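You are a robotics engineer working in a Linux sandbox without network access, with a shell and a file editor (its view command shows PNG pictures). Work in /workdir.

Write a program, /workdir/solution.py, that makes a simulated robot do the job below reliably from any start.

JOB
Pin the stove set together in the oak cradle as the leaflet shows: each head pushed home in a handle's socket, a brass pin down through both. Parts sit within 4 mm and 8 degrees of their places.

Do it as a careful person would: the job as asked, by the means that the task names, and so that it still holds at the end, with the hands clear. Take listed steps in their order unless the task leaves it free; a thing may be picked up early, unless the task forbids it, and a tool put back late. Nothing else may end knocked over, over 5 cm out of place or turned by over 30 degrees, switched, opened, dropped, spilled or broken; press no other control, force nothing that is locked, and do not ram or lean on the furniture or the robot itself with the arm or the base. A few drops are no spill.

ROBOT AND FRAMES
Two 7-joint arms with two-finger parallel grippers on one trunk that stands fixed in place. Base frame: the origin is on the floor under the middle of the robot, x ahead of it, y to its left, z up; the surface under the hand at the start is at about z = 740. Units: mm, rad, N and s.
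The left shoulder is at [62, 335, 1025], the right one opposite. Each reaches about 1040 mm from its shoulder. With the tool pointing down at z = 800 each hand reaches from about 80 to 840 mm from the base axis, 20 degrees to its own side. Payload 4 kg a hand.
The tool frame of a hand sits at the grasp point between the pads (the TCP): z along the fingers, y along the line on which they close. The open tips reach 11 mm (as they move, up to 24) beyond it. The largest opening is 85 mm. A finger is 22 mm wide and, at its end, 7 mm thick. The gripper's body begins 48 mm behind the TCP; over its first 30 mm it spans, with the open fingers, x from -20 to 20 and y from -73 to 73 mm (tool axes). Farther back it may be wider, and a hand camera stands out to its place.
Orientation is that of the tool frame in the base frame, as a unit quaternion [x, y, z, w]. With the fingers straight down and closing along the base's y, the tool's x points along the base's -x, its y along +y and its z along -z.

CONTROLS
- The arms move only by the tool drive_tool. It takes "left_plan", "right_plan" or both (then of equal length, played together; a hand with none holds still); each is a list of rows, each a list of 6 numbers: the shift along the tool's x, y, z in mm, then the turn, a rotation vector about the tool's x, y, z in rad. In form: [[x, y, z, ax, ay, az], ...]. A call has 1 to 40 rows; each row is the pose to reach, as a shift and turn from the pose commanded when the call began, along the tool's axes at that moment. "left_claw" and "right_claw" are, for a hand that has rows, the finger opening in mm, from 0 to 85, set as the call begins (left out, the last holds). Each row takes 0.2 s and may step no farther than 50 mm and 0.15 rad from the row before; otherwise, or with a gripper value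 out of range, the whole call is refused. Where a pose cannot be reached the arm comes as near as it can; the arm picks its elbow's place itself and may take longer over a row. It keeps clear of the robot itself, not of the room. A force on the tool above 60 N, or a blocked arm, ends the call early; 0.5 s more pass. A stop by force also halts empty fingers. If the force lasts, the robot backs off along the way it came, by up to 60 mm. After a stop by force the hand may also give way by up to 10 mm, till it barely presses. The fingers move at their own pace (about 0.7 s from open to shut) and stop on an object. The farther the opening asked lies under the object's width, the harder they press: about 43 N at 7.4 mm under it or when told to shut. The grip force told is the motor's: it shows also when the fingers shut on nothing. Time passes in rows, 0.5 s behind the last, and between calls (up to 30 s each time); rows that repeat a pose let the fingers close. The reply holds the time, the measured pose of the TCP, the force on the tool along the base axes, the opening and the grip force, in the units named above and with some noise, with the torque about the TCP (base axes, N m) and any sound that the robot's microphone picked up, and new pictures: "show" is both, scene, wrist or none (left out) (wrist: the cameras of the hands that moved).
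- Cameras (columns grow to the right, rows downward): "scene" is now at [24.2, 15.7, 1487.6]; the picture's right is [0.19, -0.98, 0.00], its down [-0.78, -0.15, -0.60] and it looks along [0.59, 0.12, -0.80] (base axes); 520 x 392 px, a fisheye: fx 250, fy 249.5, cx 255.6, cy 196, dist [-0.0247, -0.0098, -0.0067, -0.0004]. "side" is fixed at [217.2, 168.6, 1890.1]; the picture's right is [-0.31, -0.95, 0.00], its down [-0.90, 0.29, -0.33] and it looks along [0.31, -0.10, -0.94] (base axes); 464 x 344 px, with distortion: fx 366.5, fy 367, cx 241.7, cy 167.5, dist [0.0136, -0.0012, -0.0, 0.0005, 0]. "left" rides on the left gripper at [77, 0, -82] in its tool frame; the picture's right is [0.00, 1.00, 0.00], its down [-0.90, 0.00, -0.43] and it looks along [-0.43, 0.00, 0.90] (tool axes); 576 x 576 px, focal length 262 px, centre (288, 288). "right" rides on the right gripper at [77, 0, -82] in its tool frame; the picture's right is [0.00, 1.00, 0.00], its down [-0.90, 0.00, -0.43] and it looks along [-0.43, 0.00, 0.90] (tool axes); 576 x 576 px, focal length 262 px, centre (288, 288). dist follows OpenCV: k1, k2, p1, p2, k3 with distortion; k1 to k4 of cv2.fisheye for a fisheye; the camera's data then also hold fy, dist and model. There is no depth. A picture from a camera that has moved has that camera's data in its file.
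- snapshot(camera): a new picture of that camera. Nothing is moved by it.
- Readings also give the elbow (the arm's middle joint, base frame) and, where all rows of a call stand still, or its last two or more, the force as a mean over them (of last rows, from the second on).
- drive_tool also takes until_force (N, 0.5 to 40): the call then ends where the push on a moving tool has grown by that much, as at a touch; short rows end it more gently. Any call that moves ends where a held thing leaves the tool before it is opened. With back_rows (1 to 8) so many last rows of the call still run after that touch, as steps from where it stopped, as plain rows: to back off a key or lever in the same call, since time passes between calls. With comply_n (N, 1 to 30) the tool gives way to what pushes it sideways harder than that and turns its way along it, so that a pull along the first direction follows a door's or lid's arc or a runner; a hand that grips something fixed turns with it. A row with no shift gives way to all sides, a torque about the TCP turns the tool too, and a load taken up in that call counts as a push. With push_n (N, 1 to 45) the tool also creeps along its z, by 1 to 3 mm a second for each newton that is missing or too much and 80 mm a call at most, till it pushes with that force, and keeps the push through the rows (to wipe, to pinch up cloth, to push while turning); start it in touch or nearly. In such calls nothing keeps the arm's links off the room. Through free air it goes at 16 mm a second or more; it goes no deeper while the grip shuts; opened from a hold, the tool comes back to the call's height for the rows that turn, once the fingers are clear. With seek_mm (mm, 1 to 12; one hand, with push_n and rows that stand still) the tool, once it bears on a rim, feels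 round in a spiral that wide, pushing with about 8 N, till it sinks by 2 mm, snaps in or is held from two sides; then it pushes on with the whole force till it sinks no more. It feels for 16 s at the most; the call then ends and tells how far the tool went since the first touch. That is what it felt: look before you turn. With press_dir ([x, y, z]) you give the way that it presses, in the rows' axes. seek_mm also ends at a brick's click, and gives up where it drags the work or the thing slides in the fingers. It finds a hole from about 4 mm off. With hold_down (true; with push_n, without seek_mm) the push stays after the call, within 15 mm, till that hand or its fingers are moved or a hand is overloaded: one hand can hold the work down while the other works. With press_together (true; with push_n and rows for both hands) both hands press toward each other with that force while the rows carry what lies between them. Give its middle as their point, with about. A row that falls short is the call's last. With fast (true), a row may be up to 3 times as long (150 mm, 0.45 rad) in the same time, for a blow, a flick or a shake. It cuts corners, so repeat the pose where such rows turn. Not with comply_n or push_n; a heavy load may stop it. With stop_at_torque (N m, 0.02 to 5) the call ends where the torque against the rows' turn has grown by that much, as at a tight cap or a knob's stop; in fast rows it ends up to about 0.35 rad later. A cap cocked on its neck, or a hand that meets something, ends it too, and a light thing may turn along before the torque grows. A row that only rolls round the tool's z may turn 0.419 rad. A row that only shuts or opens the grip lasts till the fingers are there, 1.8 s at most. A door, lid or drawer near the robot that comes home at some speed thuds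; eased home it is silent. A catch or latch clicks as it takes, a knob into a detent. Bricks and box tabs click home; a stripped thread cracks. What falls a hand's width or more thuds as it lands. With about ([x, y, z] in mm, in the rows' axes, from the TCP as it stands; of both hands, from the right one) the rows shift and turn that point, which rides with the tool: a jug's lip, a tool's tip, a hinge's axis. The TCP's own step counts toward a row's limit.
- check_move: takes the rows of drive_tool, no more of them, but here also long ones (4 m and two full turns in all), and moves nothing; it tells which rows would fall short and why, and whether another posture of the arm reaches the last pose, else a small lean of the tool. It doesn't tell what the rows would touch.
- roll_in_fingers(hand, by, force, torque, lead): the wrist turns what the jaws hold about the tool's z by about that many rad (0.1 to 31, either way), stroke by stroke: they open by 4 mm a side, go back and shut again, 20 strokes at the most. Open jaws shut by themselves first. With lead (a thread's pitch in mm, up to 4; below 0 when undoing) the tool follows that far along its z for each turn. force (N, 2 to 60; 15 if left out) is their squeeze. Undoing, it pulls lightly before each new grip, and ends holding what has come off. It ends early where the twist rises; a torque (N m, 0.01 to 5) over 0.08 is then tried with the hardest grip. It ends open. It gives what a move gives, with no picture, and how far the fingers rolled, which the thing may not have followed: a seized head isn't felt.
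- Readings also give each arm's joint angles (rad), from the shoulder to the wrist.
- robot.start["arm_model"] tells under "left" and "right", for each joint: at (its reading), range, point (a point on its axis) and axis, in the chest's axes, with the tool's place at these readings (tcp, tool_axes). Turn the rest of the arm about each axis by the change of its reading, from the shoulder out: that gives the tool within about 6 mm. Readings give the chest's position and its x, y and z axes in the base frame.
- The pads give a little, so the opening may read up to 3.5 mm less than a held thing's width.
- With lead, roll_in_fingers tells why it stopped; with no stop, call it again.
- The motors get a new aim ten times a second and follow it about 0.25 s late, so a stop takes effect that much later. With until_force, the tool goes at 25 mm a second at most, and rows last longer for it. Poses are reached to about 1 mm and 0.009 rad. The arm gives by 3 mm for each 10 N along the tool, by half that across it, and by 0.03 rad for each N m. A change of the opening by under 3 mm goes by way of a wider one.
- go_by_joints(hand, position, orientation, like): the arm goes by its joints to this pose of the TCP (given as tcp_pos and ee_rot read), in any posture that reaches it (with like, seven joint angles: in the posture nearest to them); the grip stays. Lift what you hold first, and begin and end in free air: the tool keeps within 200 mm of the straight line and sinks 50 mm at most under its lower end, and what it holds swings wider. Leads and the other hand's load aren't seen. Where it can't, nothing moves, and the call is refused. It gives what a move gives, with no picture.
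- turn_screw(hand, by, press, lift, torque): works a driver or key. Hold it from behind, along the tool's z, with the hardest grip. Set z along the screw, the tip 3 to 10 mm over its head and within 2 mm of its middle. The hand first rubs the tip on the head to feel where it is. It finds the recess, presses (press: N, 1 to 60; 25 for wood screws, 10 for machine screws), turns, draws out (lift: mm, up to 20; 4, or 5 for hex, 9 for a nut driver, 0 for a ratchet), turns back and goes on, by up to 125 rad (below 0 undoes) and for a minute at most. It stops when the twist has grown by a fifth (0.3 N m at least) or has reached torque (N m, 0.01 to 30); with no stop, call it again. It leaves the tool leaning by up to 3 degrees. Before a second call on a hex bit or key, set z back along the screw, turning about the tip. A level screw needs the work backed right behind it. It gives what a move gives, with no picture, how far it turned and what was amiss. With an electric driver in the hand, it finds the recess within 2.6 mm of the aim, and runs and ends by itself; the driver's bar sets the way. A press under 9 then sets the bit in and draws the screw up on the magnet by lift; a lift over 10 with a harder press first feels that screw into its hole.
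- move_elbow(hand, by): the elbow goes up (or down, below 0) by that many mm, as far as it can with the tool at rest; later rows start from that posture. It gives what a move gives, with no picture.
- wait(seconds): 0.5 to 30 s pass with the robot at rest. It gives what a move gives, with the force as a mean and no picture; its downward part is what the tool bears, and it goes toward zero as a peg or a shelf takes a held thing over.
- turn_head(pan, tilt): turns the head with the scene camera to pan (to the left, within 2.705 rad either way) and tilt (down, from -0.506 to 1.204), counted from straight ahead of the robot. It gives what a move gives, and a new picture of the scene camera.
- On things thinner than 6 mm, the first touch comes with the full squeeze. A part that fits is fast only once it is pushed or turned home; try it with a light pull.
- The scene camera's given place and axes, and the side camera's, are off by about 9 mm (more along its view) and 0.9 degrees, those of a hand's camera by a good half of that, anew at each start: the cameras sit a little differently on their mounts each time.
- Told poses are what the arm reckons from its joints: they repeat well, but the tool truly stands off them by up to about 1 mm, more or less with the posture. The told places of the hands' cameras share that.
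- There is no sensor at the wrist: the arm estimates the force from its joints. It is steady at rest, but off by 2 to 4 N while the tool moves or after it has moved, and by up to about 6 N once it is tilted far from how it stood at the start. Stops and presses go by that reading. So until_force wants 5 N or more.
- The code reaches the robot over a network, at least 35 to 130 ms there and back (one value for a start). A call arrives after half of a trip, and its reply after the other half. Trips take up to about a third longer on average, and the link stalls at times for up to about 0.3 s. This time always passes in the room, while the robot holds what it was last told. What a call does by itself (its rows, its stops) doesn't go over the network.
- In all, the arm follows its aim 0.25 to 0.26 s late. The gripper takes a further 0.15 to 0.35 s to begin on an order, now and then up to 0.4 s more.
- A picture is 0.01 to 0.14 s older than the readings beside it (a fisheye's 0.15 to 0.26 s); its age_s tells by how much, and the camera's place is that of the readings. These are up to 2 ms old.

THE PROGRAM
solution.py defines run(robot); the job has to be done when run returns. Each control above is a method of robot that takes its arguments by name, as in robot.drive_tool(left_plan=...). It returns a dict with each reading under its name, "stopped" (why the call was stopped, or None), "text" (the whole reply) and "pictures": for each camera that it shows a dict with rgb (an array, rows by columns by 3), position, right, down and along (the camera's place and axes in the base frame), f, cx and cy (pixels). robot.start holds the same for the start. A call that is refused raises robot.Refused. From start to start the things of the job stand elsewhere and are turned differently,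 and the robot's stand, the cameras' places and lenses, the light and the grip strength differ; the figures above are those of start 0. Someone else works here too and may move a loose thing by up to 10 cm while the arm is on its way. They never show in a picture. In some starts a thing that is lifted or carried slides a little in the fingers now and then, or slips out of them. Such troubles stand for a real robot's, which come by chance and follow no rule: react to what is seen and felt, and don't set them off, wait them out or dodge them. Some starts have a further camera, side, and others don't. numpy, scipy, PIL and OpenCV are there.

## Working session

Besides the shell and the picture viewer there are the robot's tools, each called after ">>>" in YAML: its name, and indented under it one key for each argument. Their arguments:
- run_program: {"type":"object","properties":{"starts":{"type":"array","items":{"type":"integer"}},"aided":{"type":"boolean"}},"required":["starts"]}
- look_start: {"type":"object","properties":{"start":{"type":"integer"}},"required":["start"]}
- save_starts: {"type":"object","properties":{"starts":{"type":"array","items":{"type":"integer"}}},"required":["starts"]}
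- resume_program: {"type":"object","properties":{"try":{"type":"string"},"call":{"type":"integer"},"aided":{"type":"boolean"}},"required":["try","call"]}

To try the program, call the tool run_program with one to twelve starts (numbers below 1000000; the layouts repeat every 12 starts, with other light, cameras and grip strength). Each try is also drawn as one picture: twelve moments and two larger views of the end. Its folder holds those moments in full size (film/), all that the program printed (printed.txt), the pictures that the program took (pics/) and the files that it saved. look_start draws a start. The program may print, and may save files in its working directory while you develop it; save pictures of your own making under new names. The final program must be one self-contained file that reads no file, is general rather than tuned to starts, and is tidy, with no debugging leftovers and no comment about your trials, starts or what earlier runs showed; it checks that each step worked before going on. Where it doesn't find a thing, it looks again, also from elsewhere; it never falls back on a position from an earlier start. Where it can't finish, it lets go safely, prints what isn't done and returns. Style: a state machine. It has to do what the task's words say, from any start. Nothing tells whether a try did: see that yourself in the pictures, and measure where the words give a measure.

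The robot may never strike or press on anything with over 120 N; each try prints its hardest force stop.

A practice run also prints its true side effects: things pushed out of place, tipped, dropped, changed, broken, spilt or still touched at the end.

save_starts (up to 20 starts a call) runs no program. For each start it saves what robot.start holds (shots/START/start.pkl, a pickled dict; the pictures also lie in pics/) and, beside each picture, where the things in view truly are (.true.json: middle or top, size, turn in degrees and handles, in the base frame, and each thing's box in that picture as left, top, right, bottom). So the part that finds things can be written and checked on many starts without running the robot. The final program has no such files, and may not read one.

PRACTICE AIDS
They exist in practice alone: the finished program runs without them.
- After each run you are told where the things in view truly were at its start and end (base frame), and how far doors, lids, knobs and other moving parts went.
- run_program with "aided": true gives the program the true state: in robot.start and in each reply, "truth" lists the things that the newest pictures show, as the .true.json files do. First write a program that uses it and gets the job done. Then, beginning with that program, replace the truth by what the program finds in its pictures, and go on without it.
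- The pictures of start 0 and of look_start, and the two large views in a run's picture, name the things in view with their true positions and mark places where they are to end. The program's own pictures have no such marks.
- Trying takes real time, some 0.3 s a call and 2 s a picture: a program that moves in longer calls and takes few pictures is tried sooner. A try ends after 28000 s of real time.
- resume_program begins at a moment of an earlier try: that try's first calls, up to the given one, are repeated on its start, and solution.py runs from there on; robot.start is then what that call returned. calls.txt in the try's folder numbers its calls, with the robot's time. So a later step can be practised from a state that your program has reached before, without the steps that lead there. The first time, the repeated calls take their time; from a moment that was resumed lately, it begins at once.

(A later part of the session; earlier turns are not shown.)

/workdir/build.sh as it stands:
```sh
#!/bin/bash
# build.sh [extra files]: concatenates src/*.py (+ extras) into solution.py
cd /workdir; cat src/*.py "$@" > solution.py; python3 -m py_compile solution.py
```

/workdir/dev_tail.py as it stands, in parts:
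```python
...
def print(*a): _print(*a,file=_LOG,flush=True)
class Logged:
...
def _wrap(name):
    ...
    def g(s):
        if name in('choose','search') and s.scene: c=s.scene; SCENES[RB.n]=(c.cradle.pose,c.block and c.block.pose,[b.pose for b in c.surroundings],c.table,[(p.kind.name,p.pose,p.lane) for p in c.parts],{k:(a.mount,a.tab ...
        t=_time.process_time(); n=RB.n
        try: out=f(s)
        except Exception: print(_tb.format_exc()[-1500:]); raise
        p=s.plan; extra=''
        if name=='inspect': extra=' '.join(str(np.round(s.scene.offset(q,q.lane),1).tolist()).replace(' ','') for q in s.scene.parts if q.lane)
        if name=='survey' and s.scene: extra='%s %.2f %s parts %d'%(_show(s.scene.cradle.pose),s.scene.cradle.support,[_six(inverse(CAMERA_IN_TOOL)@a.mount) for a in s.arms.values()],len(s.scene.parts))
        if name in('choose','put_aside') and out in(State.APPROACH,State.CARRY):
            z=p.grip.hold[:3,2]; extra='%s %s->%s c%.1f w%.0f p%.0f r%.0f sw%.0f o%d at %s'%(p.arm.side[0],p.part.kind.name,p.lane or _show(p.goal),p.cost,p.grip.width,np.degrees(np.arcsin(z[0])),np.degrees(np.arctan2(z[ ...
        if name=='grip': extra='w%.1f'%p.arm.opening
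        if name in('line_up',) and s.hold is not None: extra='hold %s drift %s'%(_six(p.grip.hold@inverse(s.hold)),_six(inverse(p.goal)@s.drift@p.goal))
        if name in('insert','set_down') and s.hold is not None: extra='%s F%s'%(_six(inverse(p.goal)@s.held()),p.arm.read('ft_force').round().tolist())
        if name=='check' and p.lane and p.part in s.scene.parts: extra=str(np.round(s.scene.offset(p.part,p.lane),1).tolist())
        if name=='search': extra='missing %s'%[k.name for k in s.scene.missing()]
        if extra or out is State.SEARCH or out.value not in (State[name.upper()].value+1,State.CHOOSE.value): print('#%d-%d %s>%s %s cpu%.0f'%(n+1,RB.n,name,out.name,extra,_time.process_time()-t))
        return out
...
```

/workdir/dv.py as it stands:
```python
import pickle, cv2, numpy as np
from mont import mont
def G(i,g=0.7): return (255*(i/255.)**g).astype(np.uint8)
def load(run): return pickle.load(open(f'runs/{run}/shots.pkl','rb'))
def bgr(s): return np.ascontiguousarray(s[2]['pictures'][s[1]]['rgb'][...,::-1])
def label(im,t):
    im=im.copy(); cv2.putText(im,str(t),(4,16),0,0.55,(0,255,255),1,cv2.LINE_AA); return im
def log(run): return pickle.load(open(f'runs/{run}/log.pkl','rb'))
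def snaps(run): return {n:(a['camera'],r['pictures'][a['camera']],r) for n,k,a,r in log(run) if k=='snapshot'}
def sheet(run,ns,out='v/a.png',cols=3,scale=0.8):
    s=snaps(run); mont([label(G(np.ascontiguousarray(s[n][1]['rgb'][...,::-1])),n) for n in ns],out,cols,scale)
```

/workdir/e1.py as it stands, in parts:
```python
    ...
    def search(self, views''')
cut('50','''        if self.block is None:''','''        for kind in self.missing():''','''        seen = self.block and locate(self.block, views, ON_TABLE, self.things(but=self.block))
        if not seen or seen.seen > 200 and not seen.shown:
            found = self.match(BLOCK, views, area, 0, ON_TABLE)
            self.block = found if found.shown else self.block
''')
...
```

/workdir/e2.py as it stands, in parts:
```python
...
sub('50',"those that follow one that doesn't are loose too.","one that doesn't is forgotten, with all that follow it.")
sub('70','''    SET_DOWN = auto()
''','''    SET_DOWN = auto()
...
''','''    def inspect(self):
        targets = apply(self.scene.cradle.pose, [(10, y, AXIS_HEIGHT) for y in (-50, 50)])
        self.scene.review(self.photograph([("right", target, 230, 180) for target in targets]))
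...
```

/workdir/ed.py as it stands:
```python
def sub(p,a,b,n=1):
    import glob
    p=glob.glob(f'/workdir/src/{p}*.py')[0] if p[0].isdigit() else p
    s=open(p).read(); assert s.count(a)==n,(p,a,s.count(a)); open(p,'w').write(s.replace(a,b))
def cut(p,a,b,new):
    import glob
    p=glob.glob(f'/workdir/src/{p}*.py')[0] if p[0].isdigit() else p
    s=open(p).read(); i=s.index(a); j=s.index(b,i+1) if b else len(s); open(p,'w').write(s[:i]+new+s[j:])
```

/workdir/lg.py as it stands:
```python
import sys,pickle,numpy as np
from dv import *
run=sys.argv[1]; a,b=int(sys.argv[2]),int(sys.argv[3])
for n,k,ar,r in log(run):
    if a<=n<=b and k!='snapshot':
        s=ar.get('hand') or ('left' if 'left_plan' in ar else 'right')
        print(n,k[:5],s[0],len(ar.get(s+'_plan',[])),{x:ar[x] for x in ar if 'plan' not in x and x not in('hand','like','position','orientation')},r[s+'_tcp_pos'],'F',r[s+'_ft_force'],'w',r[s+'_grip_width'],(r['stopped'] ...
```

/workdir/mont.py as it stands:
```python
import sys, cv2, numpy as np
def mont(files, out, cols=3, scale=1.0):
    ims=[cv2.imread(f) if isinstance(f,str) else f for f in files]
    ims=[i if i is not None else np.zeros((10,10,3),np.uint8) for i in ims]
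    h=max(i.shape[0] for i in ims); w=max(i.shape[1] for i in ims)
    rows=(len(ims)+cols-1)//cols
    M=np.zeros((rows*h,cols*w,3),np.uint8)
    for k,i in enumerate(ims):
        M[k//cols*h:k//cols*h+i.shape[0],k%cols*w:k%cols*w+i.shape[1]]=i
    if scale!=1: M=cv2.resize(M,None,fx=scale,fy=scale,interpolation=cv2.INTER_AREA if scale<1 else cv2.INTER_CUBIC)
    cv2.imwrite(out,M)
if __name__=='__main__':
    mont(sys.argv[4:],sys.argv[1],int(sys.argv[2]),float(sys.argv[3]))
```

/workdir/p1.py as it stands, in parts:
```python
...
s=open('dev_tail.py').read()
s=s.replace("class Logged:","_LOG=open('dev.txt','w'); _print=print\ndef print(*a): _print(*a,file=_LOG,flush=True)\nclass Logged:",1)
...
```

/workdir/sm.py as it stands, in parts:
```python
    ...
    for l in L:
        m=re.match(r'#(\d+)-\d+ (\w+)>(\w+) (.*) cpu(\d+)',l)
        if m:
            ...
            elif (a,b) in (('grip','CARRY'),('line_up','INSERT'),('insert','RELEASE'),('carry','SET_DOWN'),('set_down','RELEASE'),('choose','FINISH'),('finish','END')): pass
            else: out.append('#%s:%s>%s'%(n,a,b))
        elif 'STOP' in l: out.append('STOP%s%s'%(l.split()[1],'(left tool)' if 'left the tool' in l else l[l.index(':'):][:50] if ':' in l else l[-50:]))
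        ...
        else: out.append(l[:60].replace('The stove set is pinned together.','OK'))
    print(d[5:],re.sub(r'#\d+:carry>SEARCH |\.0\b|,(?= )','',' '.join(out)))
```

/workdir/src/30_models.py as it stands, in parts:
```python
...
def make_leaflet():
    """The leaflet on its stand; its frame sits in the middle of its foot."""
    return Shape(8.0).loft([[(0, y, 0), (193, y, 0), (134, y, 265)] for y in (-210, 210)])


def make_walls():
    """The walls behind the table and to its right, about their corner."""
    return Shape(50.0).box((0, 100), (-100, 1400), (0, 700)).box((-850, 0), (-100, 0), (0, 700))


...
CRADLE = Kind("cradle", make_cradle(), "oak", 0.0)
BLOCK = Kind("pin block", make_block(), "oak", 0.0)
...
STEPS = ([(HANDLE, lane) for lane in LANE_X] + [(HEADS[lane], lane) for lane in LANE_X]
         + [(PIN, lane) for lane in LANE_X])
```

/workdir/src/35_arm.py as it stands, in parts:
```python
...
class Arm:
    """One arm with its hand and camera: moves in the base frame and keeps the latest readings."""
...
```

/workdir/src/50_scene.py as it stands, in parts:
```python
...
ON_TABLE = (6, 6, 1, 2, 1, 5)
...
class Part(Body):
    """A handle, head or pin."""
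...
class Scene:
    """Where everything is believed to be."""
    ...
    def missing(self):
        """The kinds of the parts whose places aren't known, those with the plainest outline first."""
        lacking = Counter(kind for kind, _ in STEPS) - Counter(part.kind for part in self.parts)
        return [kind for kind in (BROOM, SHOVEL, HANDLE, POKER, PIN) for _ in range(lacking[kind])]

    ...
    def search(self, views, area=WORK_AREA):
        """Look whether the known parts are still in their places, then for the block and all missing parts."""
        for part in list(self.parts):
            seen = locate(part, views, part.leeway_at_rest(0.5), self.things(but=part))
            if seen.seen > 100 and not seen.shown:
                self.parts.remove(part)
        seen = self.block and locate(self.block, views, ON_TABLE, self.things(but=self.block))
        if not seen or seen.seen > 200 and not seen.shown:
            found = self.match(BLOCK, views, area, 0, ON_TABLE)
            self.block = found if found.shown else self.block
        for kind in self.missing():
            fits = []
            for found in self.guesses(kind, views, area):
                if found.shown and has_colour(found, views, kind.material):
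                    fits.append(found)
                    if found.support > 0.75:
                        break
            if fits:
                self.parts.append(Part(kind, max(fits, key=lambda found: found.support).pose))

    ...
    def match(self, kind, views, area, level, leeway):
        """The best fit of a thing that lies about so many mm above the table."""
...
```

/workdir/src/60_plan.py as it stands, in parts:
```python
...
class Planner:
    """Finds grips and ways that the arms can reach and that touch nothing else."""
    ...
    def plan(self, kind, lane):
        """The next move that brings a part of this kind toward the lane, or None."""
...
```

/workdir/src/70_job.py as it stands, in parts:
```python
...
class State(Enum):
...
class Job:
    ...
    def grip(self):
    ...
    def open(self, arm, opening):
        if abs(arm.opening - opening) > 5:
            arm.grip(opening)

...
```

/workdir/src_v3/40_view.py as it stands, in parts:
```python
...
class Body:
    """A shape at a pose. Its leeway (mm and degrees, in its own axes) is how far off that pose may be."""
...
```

View /workdir/v/a.png

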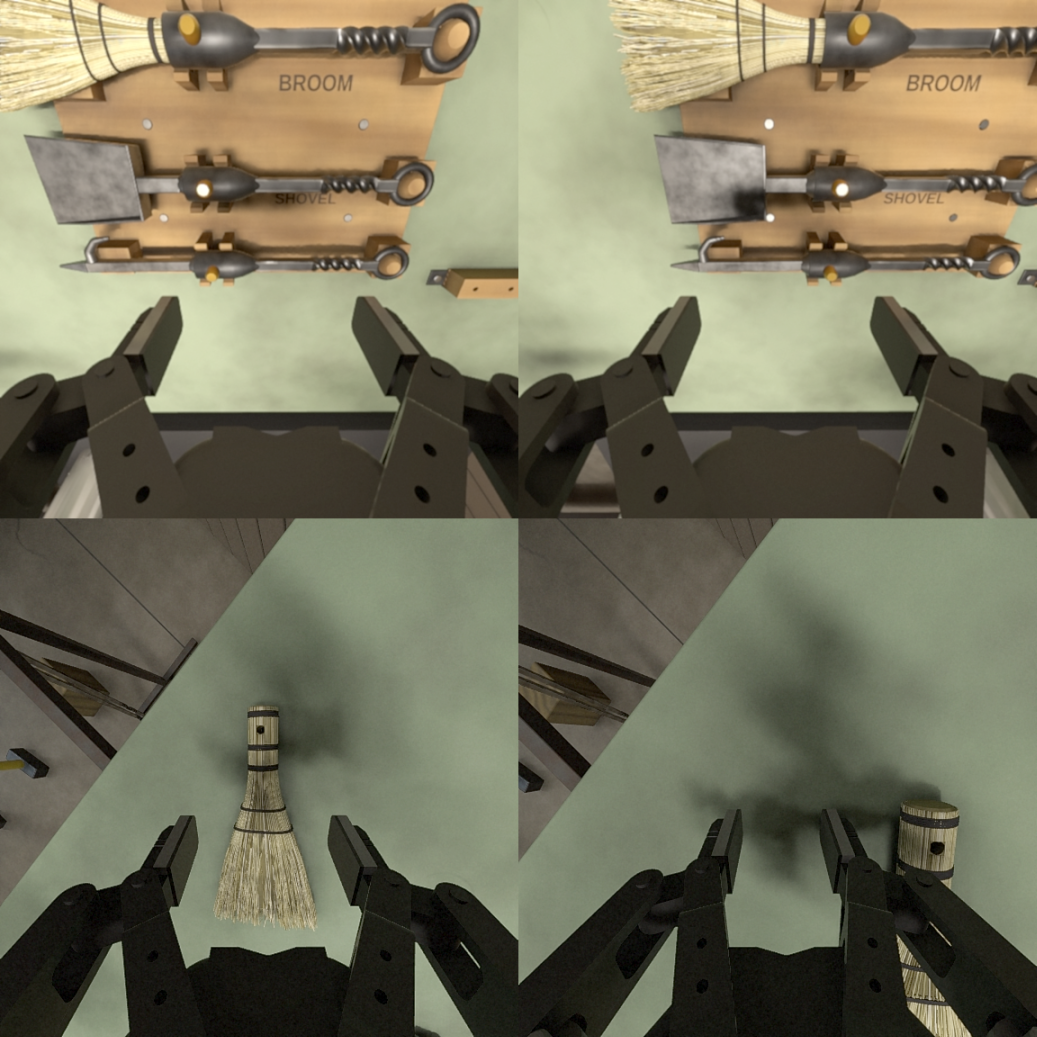

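```bash
cd /workdir && cat > e3.py <<'E'
from ed import *
cut('50','''        seen = self.block and locate''','''        for kind in self.missing():''','''        if self.block is None:
            found = self.match(BLOCK, views, area, 0, ON_TABLE)
            self.block = found if found.shown else None
''')
sub('70','for y in (-50, 50)])','for y in (-120, 120)])')
E
python3 e3.py
cat > mkres.py <<'E'
"""mkres.py RUN CALL: writes dev_resume.py, which restores the scene of that moment"""
import sys,pickle,base64
run,call=sys.argv[1],int(sys.argv[2]); S,start=pickle.load(open(f'runs/{run}/scenes.pkl','rb'))
blob=base64.b64encode(pickle.dumps((S[call],{k:start[k] for k in ('arm_model','chest position')}))).decode()
open('dev_resume.py','w').write(f'''
import base64 as _b
_S,_START=_pk.loads(_b.b64decode("{blob}"))
_li=Logged.__init__
def _linit(s,r): _li(s,r); s.start={{**r.start,**_START}}
Logged.__init__=_linit
def _survey(s):
    c=s.scene=Scene.__new__(Scene); c.cradle=Body(CRADLE.shape,_S[0]); c.block=Body(BLOCK.shape,_S[1]); c.surroundings=[Body(make_leaflet(),_S[2][0]),Body(make_walls(),_S[2][1])]; c.table=_S[3]; c.parts=[]
    for name,pose,lane in _S[4]: p=Part(next(k for k,_ in STEPS if k.name==name),pose); p.lane=lane; c.parts.append(p)
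    for k,(m,t) in _S[5].items(): s.arms[k].mount=m; s.arms[k].table_colour=t
    s.planner=Planner(c,list(s.arms.values())); return State.CHOOSE
Job.survey=_survey
''')
E
cat > dev_drop.py <<'E'

# ---- development: let parts fall on purpose
import random as _rnd
DROP={'handle':0.4,'broom head':0.3,'shovel head':0.3,'poker head':0.3,'pin':0.4}; DROP_MAX=3; DROP_RANGE=(-1,1); _dropped=[]
_carry=Job.carry; _follow=Arm.follow; _R=_rnd.Random()
def _c(s):
    step=(s.plan.part.kind.name,s.plan.lane)
    if s.plan.lane and step not in _dropped and len(_dropped)<DROP_MAX and _R.random()<DROP.get(step[0],0):
        u=_R.uniform(*DROP_RANGE)      # below 0: in the lift
        def f(arm,poses,**o):
            d=(poses[-1]-arm.pose)[:3,3]
            if not (u<0 and d[2]>25 or u>=0 and np.linalg.norm(d[:2])>70): return _follow(arm,poses,**o)
            Arm.follow=_follow; _dropped.append(step); k=max(1,int(len(poses)*(u%1)))
            if not _follow(arm,poses[:k]): return False
            print('DROP',step[0][:3],arm.pose[:3,3].round().tolist())
            _follow(arm,(poses[k:]+poses[-1:]*4)[:4],**{arm.side+'_claw':s.plan.grip.width+12.}); arm.grip(0); return False
        Arm.follow=f
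    try: return _carry(s)
    finally: Arm.follow=_follow
Job.carry=_c
E
python3 mkres.py 015_start12 170 && echo "DROP={'pin':1}; DROP_RANGE=(-0.6,-0.01)" > dev_opt.py && ./build.sh dev_tail.py dev_drop.py dev_resume.py dev_opt.py
```

```text
(no output)
```

>>> resume_program:
  try: "015_start12"
  call: 170
  aided: true

```text
start 12: the program ran to its end; ended at 746 s after 196 calls; force stops 0; side effects: none; picture: runs/016_start12/film.png
truly, at the start (base frame, mm): socket handle middle [696.0, -196.0, 751.0], turned 2.0 degrees; poker head middle [433.0, 380.0, 749.0], turned -72.0 degrees; brass pin middle [512.0, -226.0, 770.0], turned -90.0 degrees; socket handle middle [677.0, -272.0, 751.0], turned -6.0 degrees; shovel head middle [629.0, 377.0, 752.0], turned -86.0 degrees; brass pin middle [512.0, -269.0, 771.0], turned -90.0 degrees; socket handle middle [604.0, -382.0, 751.0], turned -5.0 degrees; stove broom head middle [802.0, 537.0, 752.0], turned -87.0 degrees; brass pin middle [513.0, -314.0, 771.0], turned -90.0 degrees
truly, at the end (base frame, mm): socket handle middle [638.0, -6.0, 786.0], turned -90.0 degrees; poker head middle [568.0, 164.0, 785.0], turned -90.0 degrees; brass pin middle [556.0, 88.0, 788.0], turned -50.0 degrees; socket handle middle [555.0, -6.0, 786.0], turned -90.0 degrees; shovel head middle [639.0, 162.0, 785.0], turned -90.0 degrees; brass pin middle [743.0, 88.0, 788.0], turned -89.0 degrees; socket handle middle [742.0, -6.0, 786.0], turned -90.0 degrees; stove broom head middle [743.0, 163.0, 785.0], turned -91.0 degrees; brass pin middle [638.0, 88.0, 788.0], turned -114.0 degrees
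['The stove set is pinned together.\n'] calls 196
```

```bash
cd /workdir && grep -v "fit#" runs/016_start12/dev.txt | cut -c1-200
```

```text
#1-0 choose>INSPECT  cpu0
#1-4 inspect>CHOOSE [0.9,0.4,1.2] [0.5,0.5,0.5] [-0.8,0.9,0.7] [-0.9,0.7,0.4] [-0.8,0.5,0.3] [0.7,0.3,1.1] cpu1
#5-4 choose>APPROACH r pin->broom c2.5 w12 p68 r0 sw120 o30 at [512.1, -314.5, 790.1][173.5, 89.1, 83.6] cpu5
#13-13 grip>CARRY w12.9 cpu0
DROP pin [507.0, -318.0, 828.0]
the pin isn't in the fingers
#14-20 carry>SEARCH  cpu0
#21-36 search>CHOOSE missing [] cpu9
#37-36 choose>APPROACH r pin->broom c2.5 w12 p68 r0 sw90 o30 at [511.5, -269.0, 789.7][176.2, 89.1, 86.3] cpu5
#48-48 grip>CARRY w13.2 cpu0
#52-59 line_up>INSERT hold [0.6,0.0,-2.1,0.1,-1.5,2.5] drift [0.7,-0.8,-0.2,0.0,0.2,0.0] cpu1
#60-61 insert>LINE_UP [-40.9,1.3,0.9,0.1,-0.4,-0.1] F[-0.0, -1.0, 0.0] cpu0
#62-69 line_up>INSERT hold [1.7,-0.1,-2.7,0.1,-2.0,2.3] drift [0.8,-0.6,-0.6,0.0,0.0,-0.0] cpu1
#70-70 insert>RELEASE [3.9,-0.4,-1.6,0.1,0.3,0.1] F[-3.0, -3.0, 5.0] cpu0
#74-74 check>CHOOSE [-0.1, 0.3, 0.8] cpu0
pin sits in the broom lane
#75-74 choose>APPROACH r pin->shovel c0.8 w12 p82 r0 sw120 o30 at [511.3, -226.2, 790.0][167.2, 89.2, 77.2] cpu7
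#82-82 grip>CARRY w12.9 cpu0
DROP pin [509.0, -227.0, 829.0]
the pin isn't in the fingers
#83-89 carry>SEARCH  cpu0
#90-105 search>CHOOSE missing [] cpu7
#106-105 choose>APPROACH r pin->shovel c0.8 w12 p82 r0 sw120 o30 at [512.8, -314.8, 790.5][-174.2, 88.9, 95.9] cpu7
#117-117 grip>CARRY w12.9 cpu0
#122-129 line_up>INSERT hold [-0.0,-0.1,0.5,-0.0,0.2,0.2] drift [0.8,-0.5,0.1,0.1,0.1,-0.0] cpu1
#130-130 insert>RELEASE [1.1,0.1,-0.2,0.0,0.2,0.0] F[1.0, -1.0, 2.0] cpu0
#134-134 check>CHOOSE [-0.2, 0.3, 0.1] cpu0
pin sits in the shovel lane
#135-134 choose>APPROACH r pin->poker c0.0 w12 p90 r0 sw120 o30 at [512.9, -228.3, 789.9][166.9, 88.8, 77.0] cpu4
#142-142 grip>CARRY w13.2 cpu0
DROP pin [514.0, -228.0, 822.0]
the pin isn't in the fingers
#143-149 carry>SEARCH  cpu0
#150-165 search>CHOOSE missing [] cpu7
#166-165 choose>APPROACH r pin->poker c0.0 w12 p90 r0 sw60 o30 at [512.7, -224.4, 790.2][-164.1, 88.9, 106.0] cpu4
#175-175 grip>CARRY w13.2 cpu0
#179-185 line_up>INSERT hold [0.8,-0.0,-0.5,0.0,-0.1,2.0] drift [0.6,-0.8,0.3,0.1,-0.1,-0.0] cpu1
#186-186 insert>RELEASE [1.9,0.8,-0.1,0.0,-0.2,0.1] F[0.0, 1.0, 1.0] cpu0
#190-190 check>CHOOSE [0.1, 0.8, 0.3] cpu0
pin sits in the poker lane
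#191-190 choose>INSPECT  cpu0
#191-195 inspect>CHOOSE [1.5,0.8,1.6] [0.7,0.6,0.5] [-0.7,1.3,0.5] [-0.7,0.6,0.2] [-0.7,0.7,0.3] [2.2,0.3,2.3] [0.2,0.1,0.8] [-0.1,0.1,0.2] [-0.0,0.9,0.6] cpu2
#196-195 choose>FINISH  cpu0
The stove set is pinned together.
calls 196 time [745.8]
```

```bash
cd /workdir && sed -n '/^#48-48/,/^#70-70/p' runs/016_start12/dev.txt | cut -c1-120; python3 lg.py 016_start12 57 61 | cut -c1-260
```

```text
#48-48 grip>CARRY w13.2 cpu0
     fit#29 pin v52 0.98/66 [0.4,0.0,-1.1,-0.0,0.8,2.3]
     fit#30 han v52 0.91/203 [-0.9,-0.4,0.3,0.1,0.1,-0.1]
     fit#31 pin v54 1.00/66 [1.2,-0.1,-0.4,-0.0,-0.1,0.3]
     fit#32 han v54 0.87/186 [-0.8,-0.7,0.3,0.4,0.1,-0.1]
     fit#33 pin v56 0.97/70 [-0.6,0.2,-0.2,0.0,-2.0,-0.1]
     fit#34 han v56 0.80/164 [-0.6,-0.5,0.3,0.4,0.2,-0.1]
     fit#35 pin v58 0.96/70 [-0.3,-0.1,-0.4,-0.0,-0.3,0.0]
     fit#36 han v58 0.84/161 [-0.7,-1.5,0.2,0.1,0.1,-0.3]
#52-59 line_up>INSERT hold [0.6,0.0,-2.1,0.1,-1.5,2.5] drift [0.7,-0.8,-0.2,0.0,0.2,0.0] cpu1
#60-61 insert>LINE_UP [-40.9,1.3,0.9,0.1,-0.4,-0.1] F[-0.0, -1.0, 0.0] cpu0
     fit#37 pin v62 1.00/69 [0.8,-0.2,0.1,-0.0,0.5,-0.2]
     fit#38 han v62 0.83/162 [-0.6,-0.7,0.2,0.5,0.1,-0.0]
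     fit#39 pin v64 0.86/70 [-0.0,0.0,-0.3,-0.0,-2.4,-0.1]
     fit#40 han v64 0.82/174 [-0.7,-0.6,0.3,0.4,0.1,-0.1]
     fit#41 pin v66 0.86/70 [-0.2,0.1,-0.3,0.0,0.4,0.1]
     fit#42 han v66 0.87/181 [-0.8,-0.6,0.3,0.5,0.1,-0.0]
     fit#43 pin v68 0.97/70 [0.5,-0.2,-0.1,-0.0,1.1,-0.1]
     fit#44 han v68 0.82/174 [-0.8,-0.6,0.2,0.5,0.1,-0.0]
#62-69 line_up>INSERT hold [1.7,-0.1,-2.7,0.1,-2.0,2.3] drift [0.8,-0.6,-0.6,0.0,0.0,-0.0] cpu1
#70-70 insert>RELEASE [3.9,-0.4,-1.6,0.1,0.3,0.1] F[-3.0, -3.0, 5.0] cpu0
57 drive r 2 {'until_force': 10} [732.7, 86.9, 871.6] F [0.4, -1.8, 0.7] w 13.2 
59 drive r 2 {'until_force': 10} [733.6, 87.6, 871.4] F [0.6, -1.3, -0.1] w 13.2 
60 drive r 20 {'until_force': 8} [733.9, 88.1, 866.9] F [-1.1, -2.2, 1.4] w 13.2 stopped in row 7 (right hand): the force on the tool changed by as muc
61 drive r 2 {} [732.7, 86.1, 870.9] F [-0.4, -0.8, 0.4] w 13.2 
```

```bash
cd /workdir && sed -i 's/step not in _dropped/_dropped.count(step)<PER_STEP/; s/DROP_MAX=3;/DROP_MAX=3; PER_STEP=1;/' dev_drop.py && echo "DROP={'pin':1}; DROP_RANGE=(0,1); PER_STEP=1" > dev_opt.py && ./build.sh dev_tail.py dev_drop.py dev_resume.py dev_opt.py
cat > st.py <<'E'
"""st.py RUN…: story with plans"""
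import sys,re,glob
for r in sys.argv[1:]:
  for d in sorted(glob.glob(f'runs/{r}*')):
    out=[]
    for l in open(d+'/dev.txt'):
        l=l.rstrip()
        if 'fit#' in l or 'in the fingers' in l or 'sits in' in l: continue
        m=re.match(r'#(\d+)-\d+ (\w+)>(\w+) (.*) cpu(\d+)',l)
        if not m: out.append(re.sub(r'\.0\b|,(?= )','',l.strip())[:70].replace('The stove set is pinned together.','OK')); continue
        n,a,b,x,c=m.groups()
        if b=='APPROACH' or a=='put_aside' and b=='CARRY':
            x=re.sub(r'(\d)\.\d',r'\1',x).replace(', ',',').replace(' head','').replace(' r0','').replace(' sw0','').replace(' at ','@')
            out.append(('\n  #'+n+' ' if a=='choose' else 'aside ')+x+(' cpu'+c if int(c)>20 else ''))
        elif a=='check' and x: out.append('ok' if max(abs(float(v)) for v in eval(x))<3.3 else x.replace(' ',''))
        elif a=='search': out.append('S'+('' if x=='missing []' else '?'))
        elif a=='inspect' or b=='INSPECT' or (a,b) in (('grip','CARRY'),('line_up','INSERT'),('insert','RELEASE'),('carry','SET_DOWN'),('set_down','RELEASE'),('choose','FINISH'),('finish','END'),('carry','SEARCH'),('survey','CHOOSE')): pass
        else: out.append('#%s:%s>%s'%(n,a,b[:5]))
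    print(d[5:],' '.join(out))
E
```

```text
(no output)
```

>>> resume_program:
  try: "015_start12"
  call: 170
  aided: true

```text
start 12: the program ran to its end; ended at 862 s after 201 calls; force stops 0; side effects: none; picture: runs/017_start12/film.png
truly, at the start (base frame, mm): socket handle middle [696.0, -196.0, 751.0], turned 2.0 degrees; poker head middle [433.0, 380.0, 749.0], turned -72.0 degrees; brass pin middle [512.0, -226.0, 770.0], turned -90.0 degrees; socket handle middle [677.0, -272.0, 751.0], turned -6.0 degrees; shovel head middle [629.0, 377.0, 752.0], turned -86.0 degrees; brass pin middle [512.0, -269.0, 771.0], turned -90.0 degrees; socket handle middle [604.0, -382.0, 751.0], turned -5.0 degrees; stove broom head middle [802.0, 537.0, 752.0], turned -87.0 degrees; brass pin middle [513.0, -314.0, 771.0], turned -90.0 degrees
truly, at the end (base frame, mm): socket handle middle [638.0, -6.0, 786.0], turned -90.0 degrees; poker head middle [568.0, 164.0, 785.0], turned -90.0 degrees; brass pin middle [574.0, -48.0, 757.0], turned 153.0 degrees; socket handle middle [555.0, -6.0, 786.0], turned -90.0 degrees; shovel head middle [639.0, 162.0, 785.0], turned -90.0 degrees; socket handle middle [742.0, -6.0, 786.0], turned -90.0 degrees; stove broom head middle [743.0, 164.0, 785.0], turned -91.0 degrees; brass pin middle [639.0, 88.0, 788.0], turned -62.0 degrees
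['Not done: pin in the poker lane\n'] calls 201
```

>>> resume_program:
  try: "015_start12"
  call: 170
  aided: true

```text
start 12: the program ran to its end; ended at 3186 s after 1139 calls; force stops 0; side effects: none; picture: runs/018_start12/film.png
truly, at the start (base frame, mm): socket handle middle [696.0, -196.0, 751.0], turned 2.0 degrees; poker head middle [433.0, 380.0, 749.0], turned -72.0 degrees; brass pin middle [512.0, -226.0, 770.0], turned -90.0 degrees; socket handle middle [677.0, -272.0, 751.0], turned -6.0 degrees; shovel head middle [629.0, 377.0, 752.0], turned -86.0 degrees; brass pin middle [512.0, -269.0, 771.0], turned -90.0 degrees; socket handle middle [604.0, -382.0, 751.0], turned -5.0 degrees; stove broom head middle [802.0, 537.0, 752.0], turned -87.0 degrees; brass pin middle [513.0, -314.0, 771.0], turned -90.0 degrees
truly, at the end (base frame, mm): socket handle middle [637.0, -6.0, 786.0], turned -90.0 degrees; poker head middle [568.0, 164.0, 785.0], turned -90.0 degrees; brass pin middle [624.0, 36.0, 757.0], turned -22.0 degrees; socket handle middle [555.0, -6.0, 786.0], turned -90.0 degrees; shovel head middle [638.0, 162.0, 785.0], turned -91.0 degrees; socket handle middle [742.0, -6.0, 786.0], turned -90.0 degrees; stove broom head middle [743.0, 164.0, 785.0], turned -90.0 degrees; brass pin middle [637.0, 89.0, 788.0], turned -116.0 degrees
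['Not done: pin in the poker lane\n'] calls 1139
```

```bash
cd /workdir && python3 st.py 017 018
```

```text
017_start12 
  #5 r pin->broom c2 w12 p68 sw120 o30@[512,-314,790][173,89,83] DROP pin [532 -248 889] S 
  #38 r pin->broom c2 w12 p68 sw90 o30@[511,-269,789][176,89,86] ok 
  #65 r pin->shovel c0 w12 p82 sw120 o30@[511,-226,790][167,89,77] DROP pin [574 -74 890] S 
  #97 r pin->shovel c6 w12 p48 o30@[547,-198,746][-112,6,-0] ok #118:choose>SEARC S #136:choose>SEARC S #152:choose>SEARC S #168:choose>SEARC S #184:choose>SEARC S Not done: pin in the poker lane calls 201 time [862.1]
018_start12 
  #5 r pin->broom c2 w12 p68 sw120 o30@[512,-314,790][173,89,83] DROP pin [683 29 890] S 
  #39 r pin->[610,-180,746][-90,7,0] c0 w5 p0 sw20 o31@[726,52,759][-143,7,-0] #48:grip>SEARC S 
  #69 r pin->[610,-180,746][-90,7,0] c0 w5 p0 o23@[724,56,759][-133,6,-0] #78:grip>SEARC S 
  #99 r pin->[610,-180,746][-90,7,0] c0 w5 p0 sw20 o31@[732,48,759][-144,6,-0] #108:grip>SEARC S 
  #129 r pin->[610,-180,746][-90,7,0] c0 w5 p0 sw5 o23@[734,48,759][-137,6,0] #138:grip>SEARC S 
  #159 r pin->[610,-180,746][-90,7,0] c0 w5 p0 sw5 o23@[734,49,759][-137,6,0] #168:grip>SEARC S 
  #189 r pin->[610,-180,746][-90,7,0] c0 w5 p0 sw20 o22@[732,52,759][-136,6,0] #198:grip>SEARC S 
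  #219 r pin->[610,-180,746][-90,7,0] c0 w5 p0 sw5 o14@[733,54,759][-128,7,0] #228:grip>SEARC S 
  #249 r pin->[610,-180,746][-90,7,0] c0 w5 p0 sw20 o22@[724,61,758][-117,6,0] #258:grip>SEARC S 
  #279 r pin->[610,-180,746][-90,7,0] c0 w5 p0 sw21 o18@[730,57,759][-123,6,-0] 
  #284 r pin->[610,-180,746][-90,7,0] c0 w5 p0 o14@[730,56,759][-124,6,-0] #284:approach>SEARC S 
  #305 r pin->[610,-180,746][-90,7,0] c0 w5 p0 sw21 o18@[730,57,759][-123,7,-0] 
  #310 r pin->[610,-180,746][-90,7,0] c0 w5 p0 sw5 o14@[730,57,759][-124,5,-0] #314:descend>SEARC S 
  #337 r pin->[610,-180,746][-90,7,0] c0 w5 p0 sw21 o18@[730,57,759][-123,6,-0] 
  #342 r pin->[610,-180,746][-90,7,0] c0 w5 p0 o14@[730,56,759][-124,6,-0] #342:approach>SEARC S 
  #363 r pin->[610,-180,746][-90,7,0] c0 w5 p0 sw21 o18@[730,57,759][-123,7,-0] #374:grip>SEARC S 
  #395 r pin->broom c2 w12 p68 sw90 o30@[511,-269,789][176,89,86] ok 
  #423 r pin->shovel c0 w12 p82 sw120 o30@[511,-226,790][167,89,77] DROP pin [605 13 890] S #456:choose>SEARC S? #469:choose>SEARC S #481:choose>SEARC S #493:choose>SEARC S #505:choose>SEARC S? #517:choose>SEARC S? #529:choose>SEARC S 
  #541 r pin->[710,-230,746][-45,7,0] c0 w12 p30 sw36 o49@[729,-116,758][-2,21,-1] STOP 552 drive_tool stopped in row 6 (right hand): the held thing left #550:grip>SEARC S? #571:choose>SEARC S 
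  #583 r pin->[610,-180,746][-90,7,0] c0 w5 p0 sw5 o10@[733,59,757][-115,5,-0] 
  #605 r pin->shovel c6 w12 p48 o30@[612,-183,746][-92,7,-0] ok #625:choose>SEARC S? #643:choose>SEARC S #655:choose>SEARC S #671:choose>SEARC S #687:choose>SEARC S 
  #703 r pin->[460,-30,746][-90,7,0] c0 w12 p0 sw10 o30@[628,55,759][-105,6,-0] #708:descend>SEARC S 
  #731 r pin->[460,-30,746][-90,7,0] c0 w12 p-15 sw22 o39@[628,55,759][-105,6,-0] #731:approach>SEARC S 
  #753 r pin->[460,-30,746][-90,7,0] c0 w12 p-15 sw22 o39@[628,55,759][-105,6,-0] #753:approach>SEARC S 
  #775 r pin->[460,-30,746][-90,7,0] c0 w12 p0 sw10 o30@[628,55,759][-105,6,-0] #780:descend>SEARC S 
  #803 r pin->[460,-30,746][-90,7,0] c0 w12 p-15 sw22 o39@[628,55,759][-105,6,-0] #803:approach>SEARC S? #825:choose>SEARC S 
  #837 l pin->[710,-230,746][-45,7,0] c0 w12 p48 sw35 o49@[634,-111,754][-25,15,-1] #841:descend>SEARC S 
  #863 r pin->[460,-30,746][-90,7,0] c0 w12 p0 sw10 o30@[628,54,758][-105,5,-0] #868:descend>SEARC S #891:choose>SEARC S? #907:choose>SEARC S 
  #920 r pin->[460,-130,746][-90,7,0] c0 w12 p0 sw35 o49@[539,-114,758][-20,7,-1] #920:approach>SEARC S? #942:choose>SEARC S 
  #954 r pin->[460,-30,746][-90,7,0] c0 w12 p0 sw10 o30@[628,54,759][-105,5,-0] #959:descend>SEARC S 
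  #982 r pin->[460,-30,746][-90,7,0] c0 w12 p0 sw10 o30@[628,55,758][-105,6,-0] #987:descend>SEARC S 
  #1010 r pin->[460,-30,746][-90,7,0] c0 w12 p0 sw10 o30@[628,55,759][-105,7,-0] #1015:descend>SEARC S 
  #1038 r pin->[460,-30,746][-90,7,0] c0 w12 p0 sw10 o30@[628,54,759][-105,6,-0] #1043:descend>SEARC S 
  #1066 r pin->[460,-30,746][-90,7,0] c0 w12 p-15 sw22 o39@[628,55,759][-105,6,-0] #1066:approach>SEARC S 
  #1088 r pin->[460,-30,746][-90,7,0] c0 w12 p0 sw10 o30@[628,55,759][-105,6,-0] #1093:descend>SEARC S 
  #1116 r pin->[460,-30,746][-90,7,0] c0 w12 p-15 sw22 o39@[628,55,759][-105,6,-0] #1116:approach>SEARC S Not done: pin in the poker lane calls 1139 time [3186.2]
```

```bash
cd /workdir && python3 lg.py 018_start12 44 49 | cut -c1-150; python3 lg.py 018_start12 77 79 | cut -c1-150; sed -n '/^#703-/,/^#753-/p' runs/018_start12/dev.txt | grep -v "han\|sho\|pok v\|bro v" | cut -c1-130 | head -24; cat ov.py | head -20
```

```text
44 drive r 3 {'right_claw': 31.0} [686.9, 22.7, 841.2] F [-0.8, -1.2, -0.5] w 30.9 
45 drive r 2 {} [690.1, 25.9, 816.3] F [-0.1, -0.6, 0.1] w 30.9 
46 drive r 11 {'until_force': 8} [693.4, 28.7, 776.9] F [-0.3, -0.2, 1.3] w 30.9 
48 drive r 3 {'right_claw': 0.0} [694.1, 28.9, 780.5] F [0.0, -0.3, 3.6] w 0.0 
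49 drive r 3 {'right_claw': 15.0} [694.0, 29.0, 780.5] F [1.0, 0.3, 0.1] w 14.7 
78 drive r 3 {'right_claw': 0.0} [697.5, 27.0, 780.6] F [-0.4, -0.7, 4.5] w 0.0 
79 drive r 3 {'right_claw': 15.0} [697.5, 26.9, 780.9] F [-0.4, -0.2, 1.6] w 14.7 
#703-702 choose>APPROACH r pin->[460.0, -30.0, 746.5][-90.0, 7.0, 0.0] c0.0 w12 p0 r0 sw10 o30 at [628.8, 55.2, 759.0][-105.3, 6.2
     fit#533 pin v707 0.81/100 [0.4,-0.2,-0.1,-0.0,0.0,0.1]
     fit#534 pin v711 0.84/108 [-0.1,0.2,0.6,0.0,0.0,0.9]
#708-713 descend>SEARCH  cpu0
     fit#538 pin v718 0.92/83 [-0.3,0.1,-0.2,-0.0,-0.0,-0.0] x4
     fit#539 pin v718 0.98/170 [-0.1,0.7,-1.9,0.0,-0.1,0.0] x4
     fit#543 pin v718 0.00/0 [0.0,0.0,0.0,0.0,0.0,0.0] x4
     fit#544 pin v718 0.00/0 [0.0,0.0,0.0,0.0,0.0,0.0] x4
     fit#545 pin v718 0.30/40 [3.4,-1.5,4.0,0.0,0.0,-0.0] x4
     fit#546 pin v718 0.50/139 [-1.1,-0.5,-0.1,-0.0,1.0,-0.0] x4
     fit#547 pin v718 0.65/282 [-1.6,2.4,0.3,-0.0,0.2,-5.3] x4
     fit#548 pin v718 0.85/286 [1.4,-0.1,0.6,-0.0,-0.3,0.2] x4
#714-730 search>CHOOSE missing [] cpu7
#731-730 choose>APPROACH r pin->[460.0, -30.0, 746.5][-90.0, 7.0, 0.0] c0.0 w12 p-15 r0 sw22 o39 at [628.7, 55.2, 759.4][-105.1, 6
     fit#549 pin v735 0.85/65 [0.2,-0.4,-0.0,-0.0,0.0,0.1]
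#731-735 approach>SEARCH  cpu0
     fit#553 pin v740 0.94/83 [-0.3,0.1,-0.2,-0.0,-0.0,-0.0] x4
     fit#554 pin v740 0.97/170 [-0.2,0.7,-1.9,-0.0,-0.0,-0.0] x4
     fit#558 pin v740 0.00/0 [0.0,0.0,0.0,0.0,0.0,0.0] x4
     fit#559 pin v740 0.00/0 [0.0,0.0,0.0,0.0,0.0,0.0] x4
     fit#560 pin v740 0.33/36 [5.7,-0.7,1.4,0.0,0.0,0.0] x4
     fit#561 pin v740 0.51/133 [-1.9,-2.0,0.7,0.0,0.9,0.0] x4
     fit#562 pin v740 0.64/279 [-2.9,1.9,0.3,0.0,0.0,-5.0] x4
     fit#563 pin v740 0.84/286 [1.5,0.0,0.4,-0.0,-0.2,-0.1] x4
"""ov.py RUN fit numbers...: overlays of logged fits"""
from core import *
import sys
run=sys.argv[1]; F=pickle.load(open(f'runs/{run}/fits.pkl','rb')); V=views(run,{'left':FA('left'),'right':FA('right')})
K={k.name:k for k in (CRADLE,BLOCK,HANDLE,BROOM,SHOVEL,POKER,PIN)}; ims=[]
full='full' in sys.argv
for a in sys.argv[2:]:
    if a=='full': continue
    if a[0]=='v': v=V[int(a[1:])]; ims.append(draw(v,[],box=(0,0,576,576),tag=a)); continue
    name,pose,start,sup,seen,vs=F[int(a)]
    for n,tool,mount in vs[:3]:
        v=V[n]; v.tool=tool; v.arm.mount=mount; v.free=v.beside_fingers()
        ims.append(draw(v,[Body(K[name].shape,pose)],tag='%s v%d %.2f'%(a,n,sup),box=(0,0,576,576) if full else None,pad=25))
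mont(ims,'v/a.png',3)
```

```bash
cd /workdir && python3 - <<'E'
from dv import *
s=snaps('018_start12'); print([n for n in s if 40<n<52 or 703<n<712 or 541<n<553]); s2=snaps('017_start12'); print([n for n in s2 if 118<n<136])
E
```

```text
[43, 47, 545, 549, 707, 711]
[123, 127, 131, 135]
```

```bash
cd /workdir && python3 - <<'E'
from dv import *
s=snaps('018_start12'); s2=snaps('017_start12')
g=lambda s,n:label(G(np.ascontiguousarray(s[n][1]['rgb'][...,::-1])),n)
mont([g(s,43),g(s,47),g(s,545),g(s,707),g(s,711),g(s2,127)],'v/a.png',3,0.75)
E
```

```text
(no output)
```

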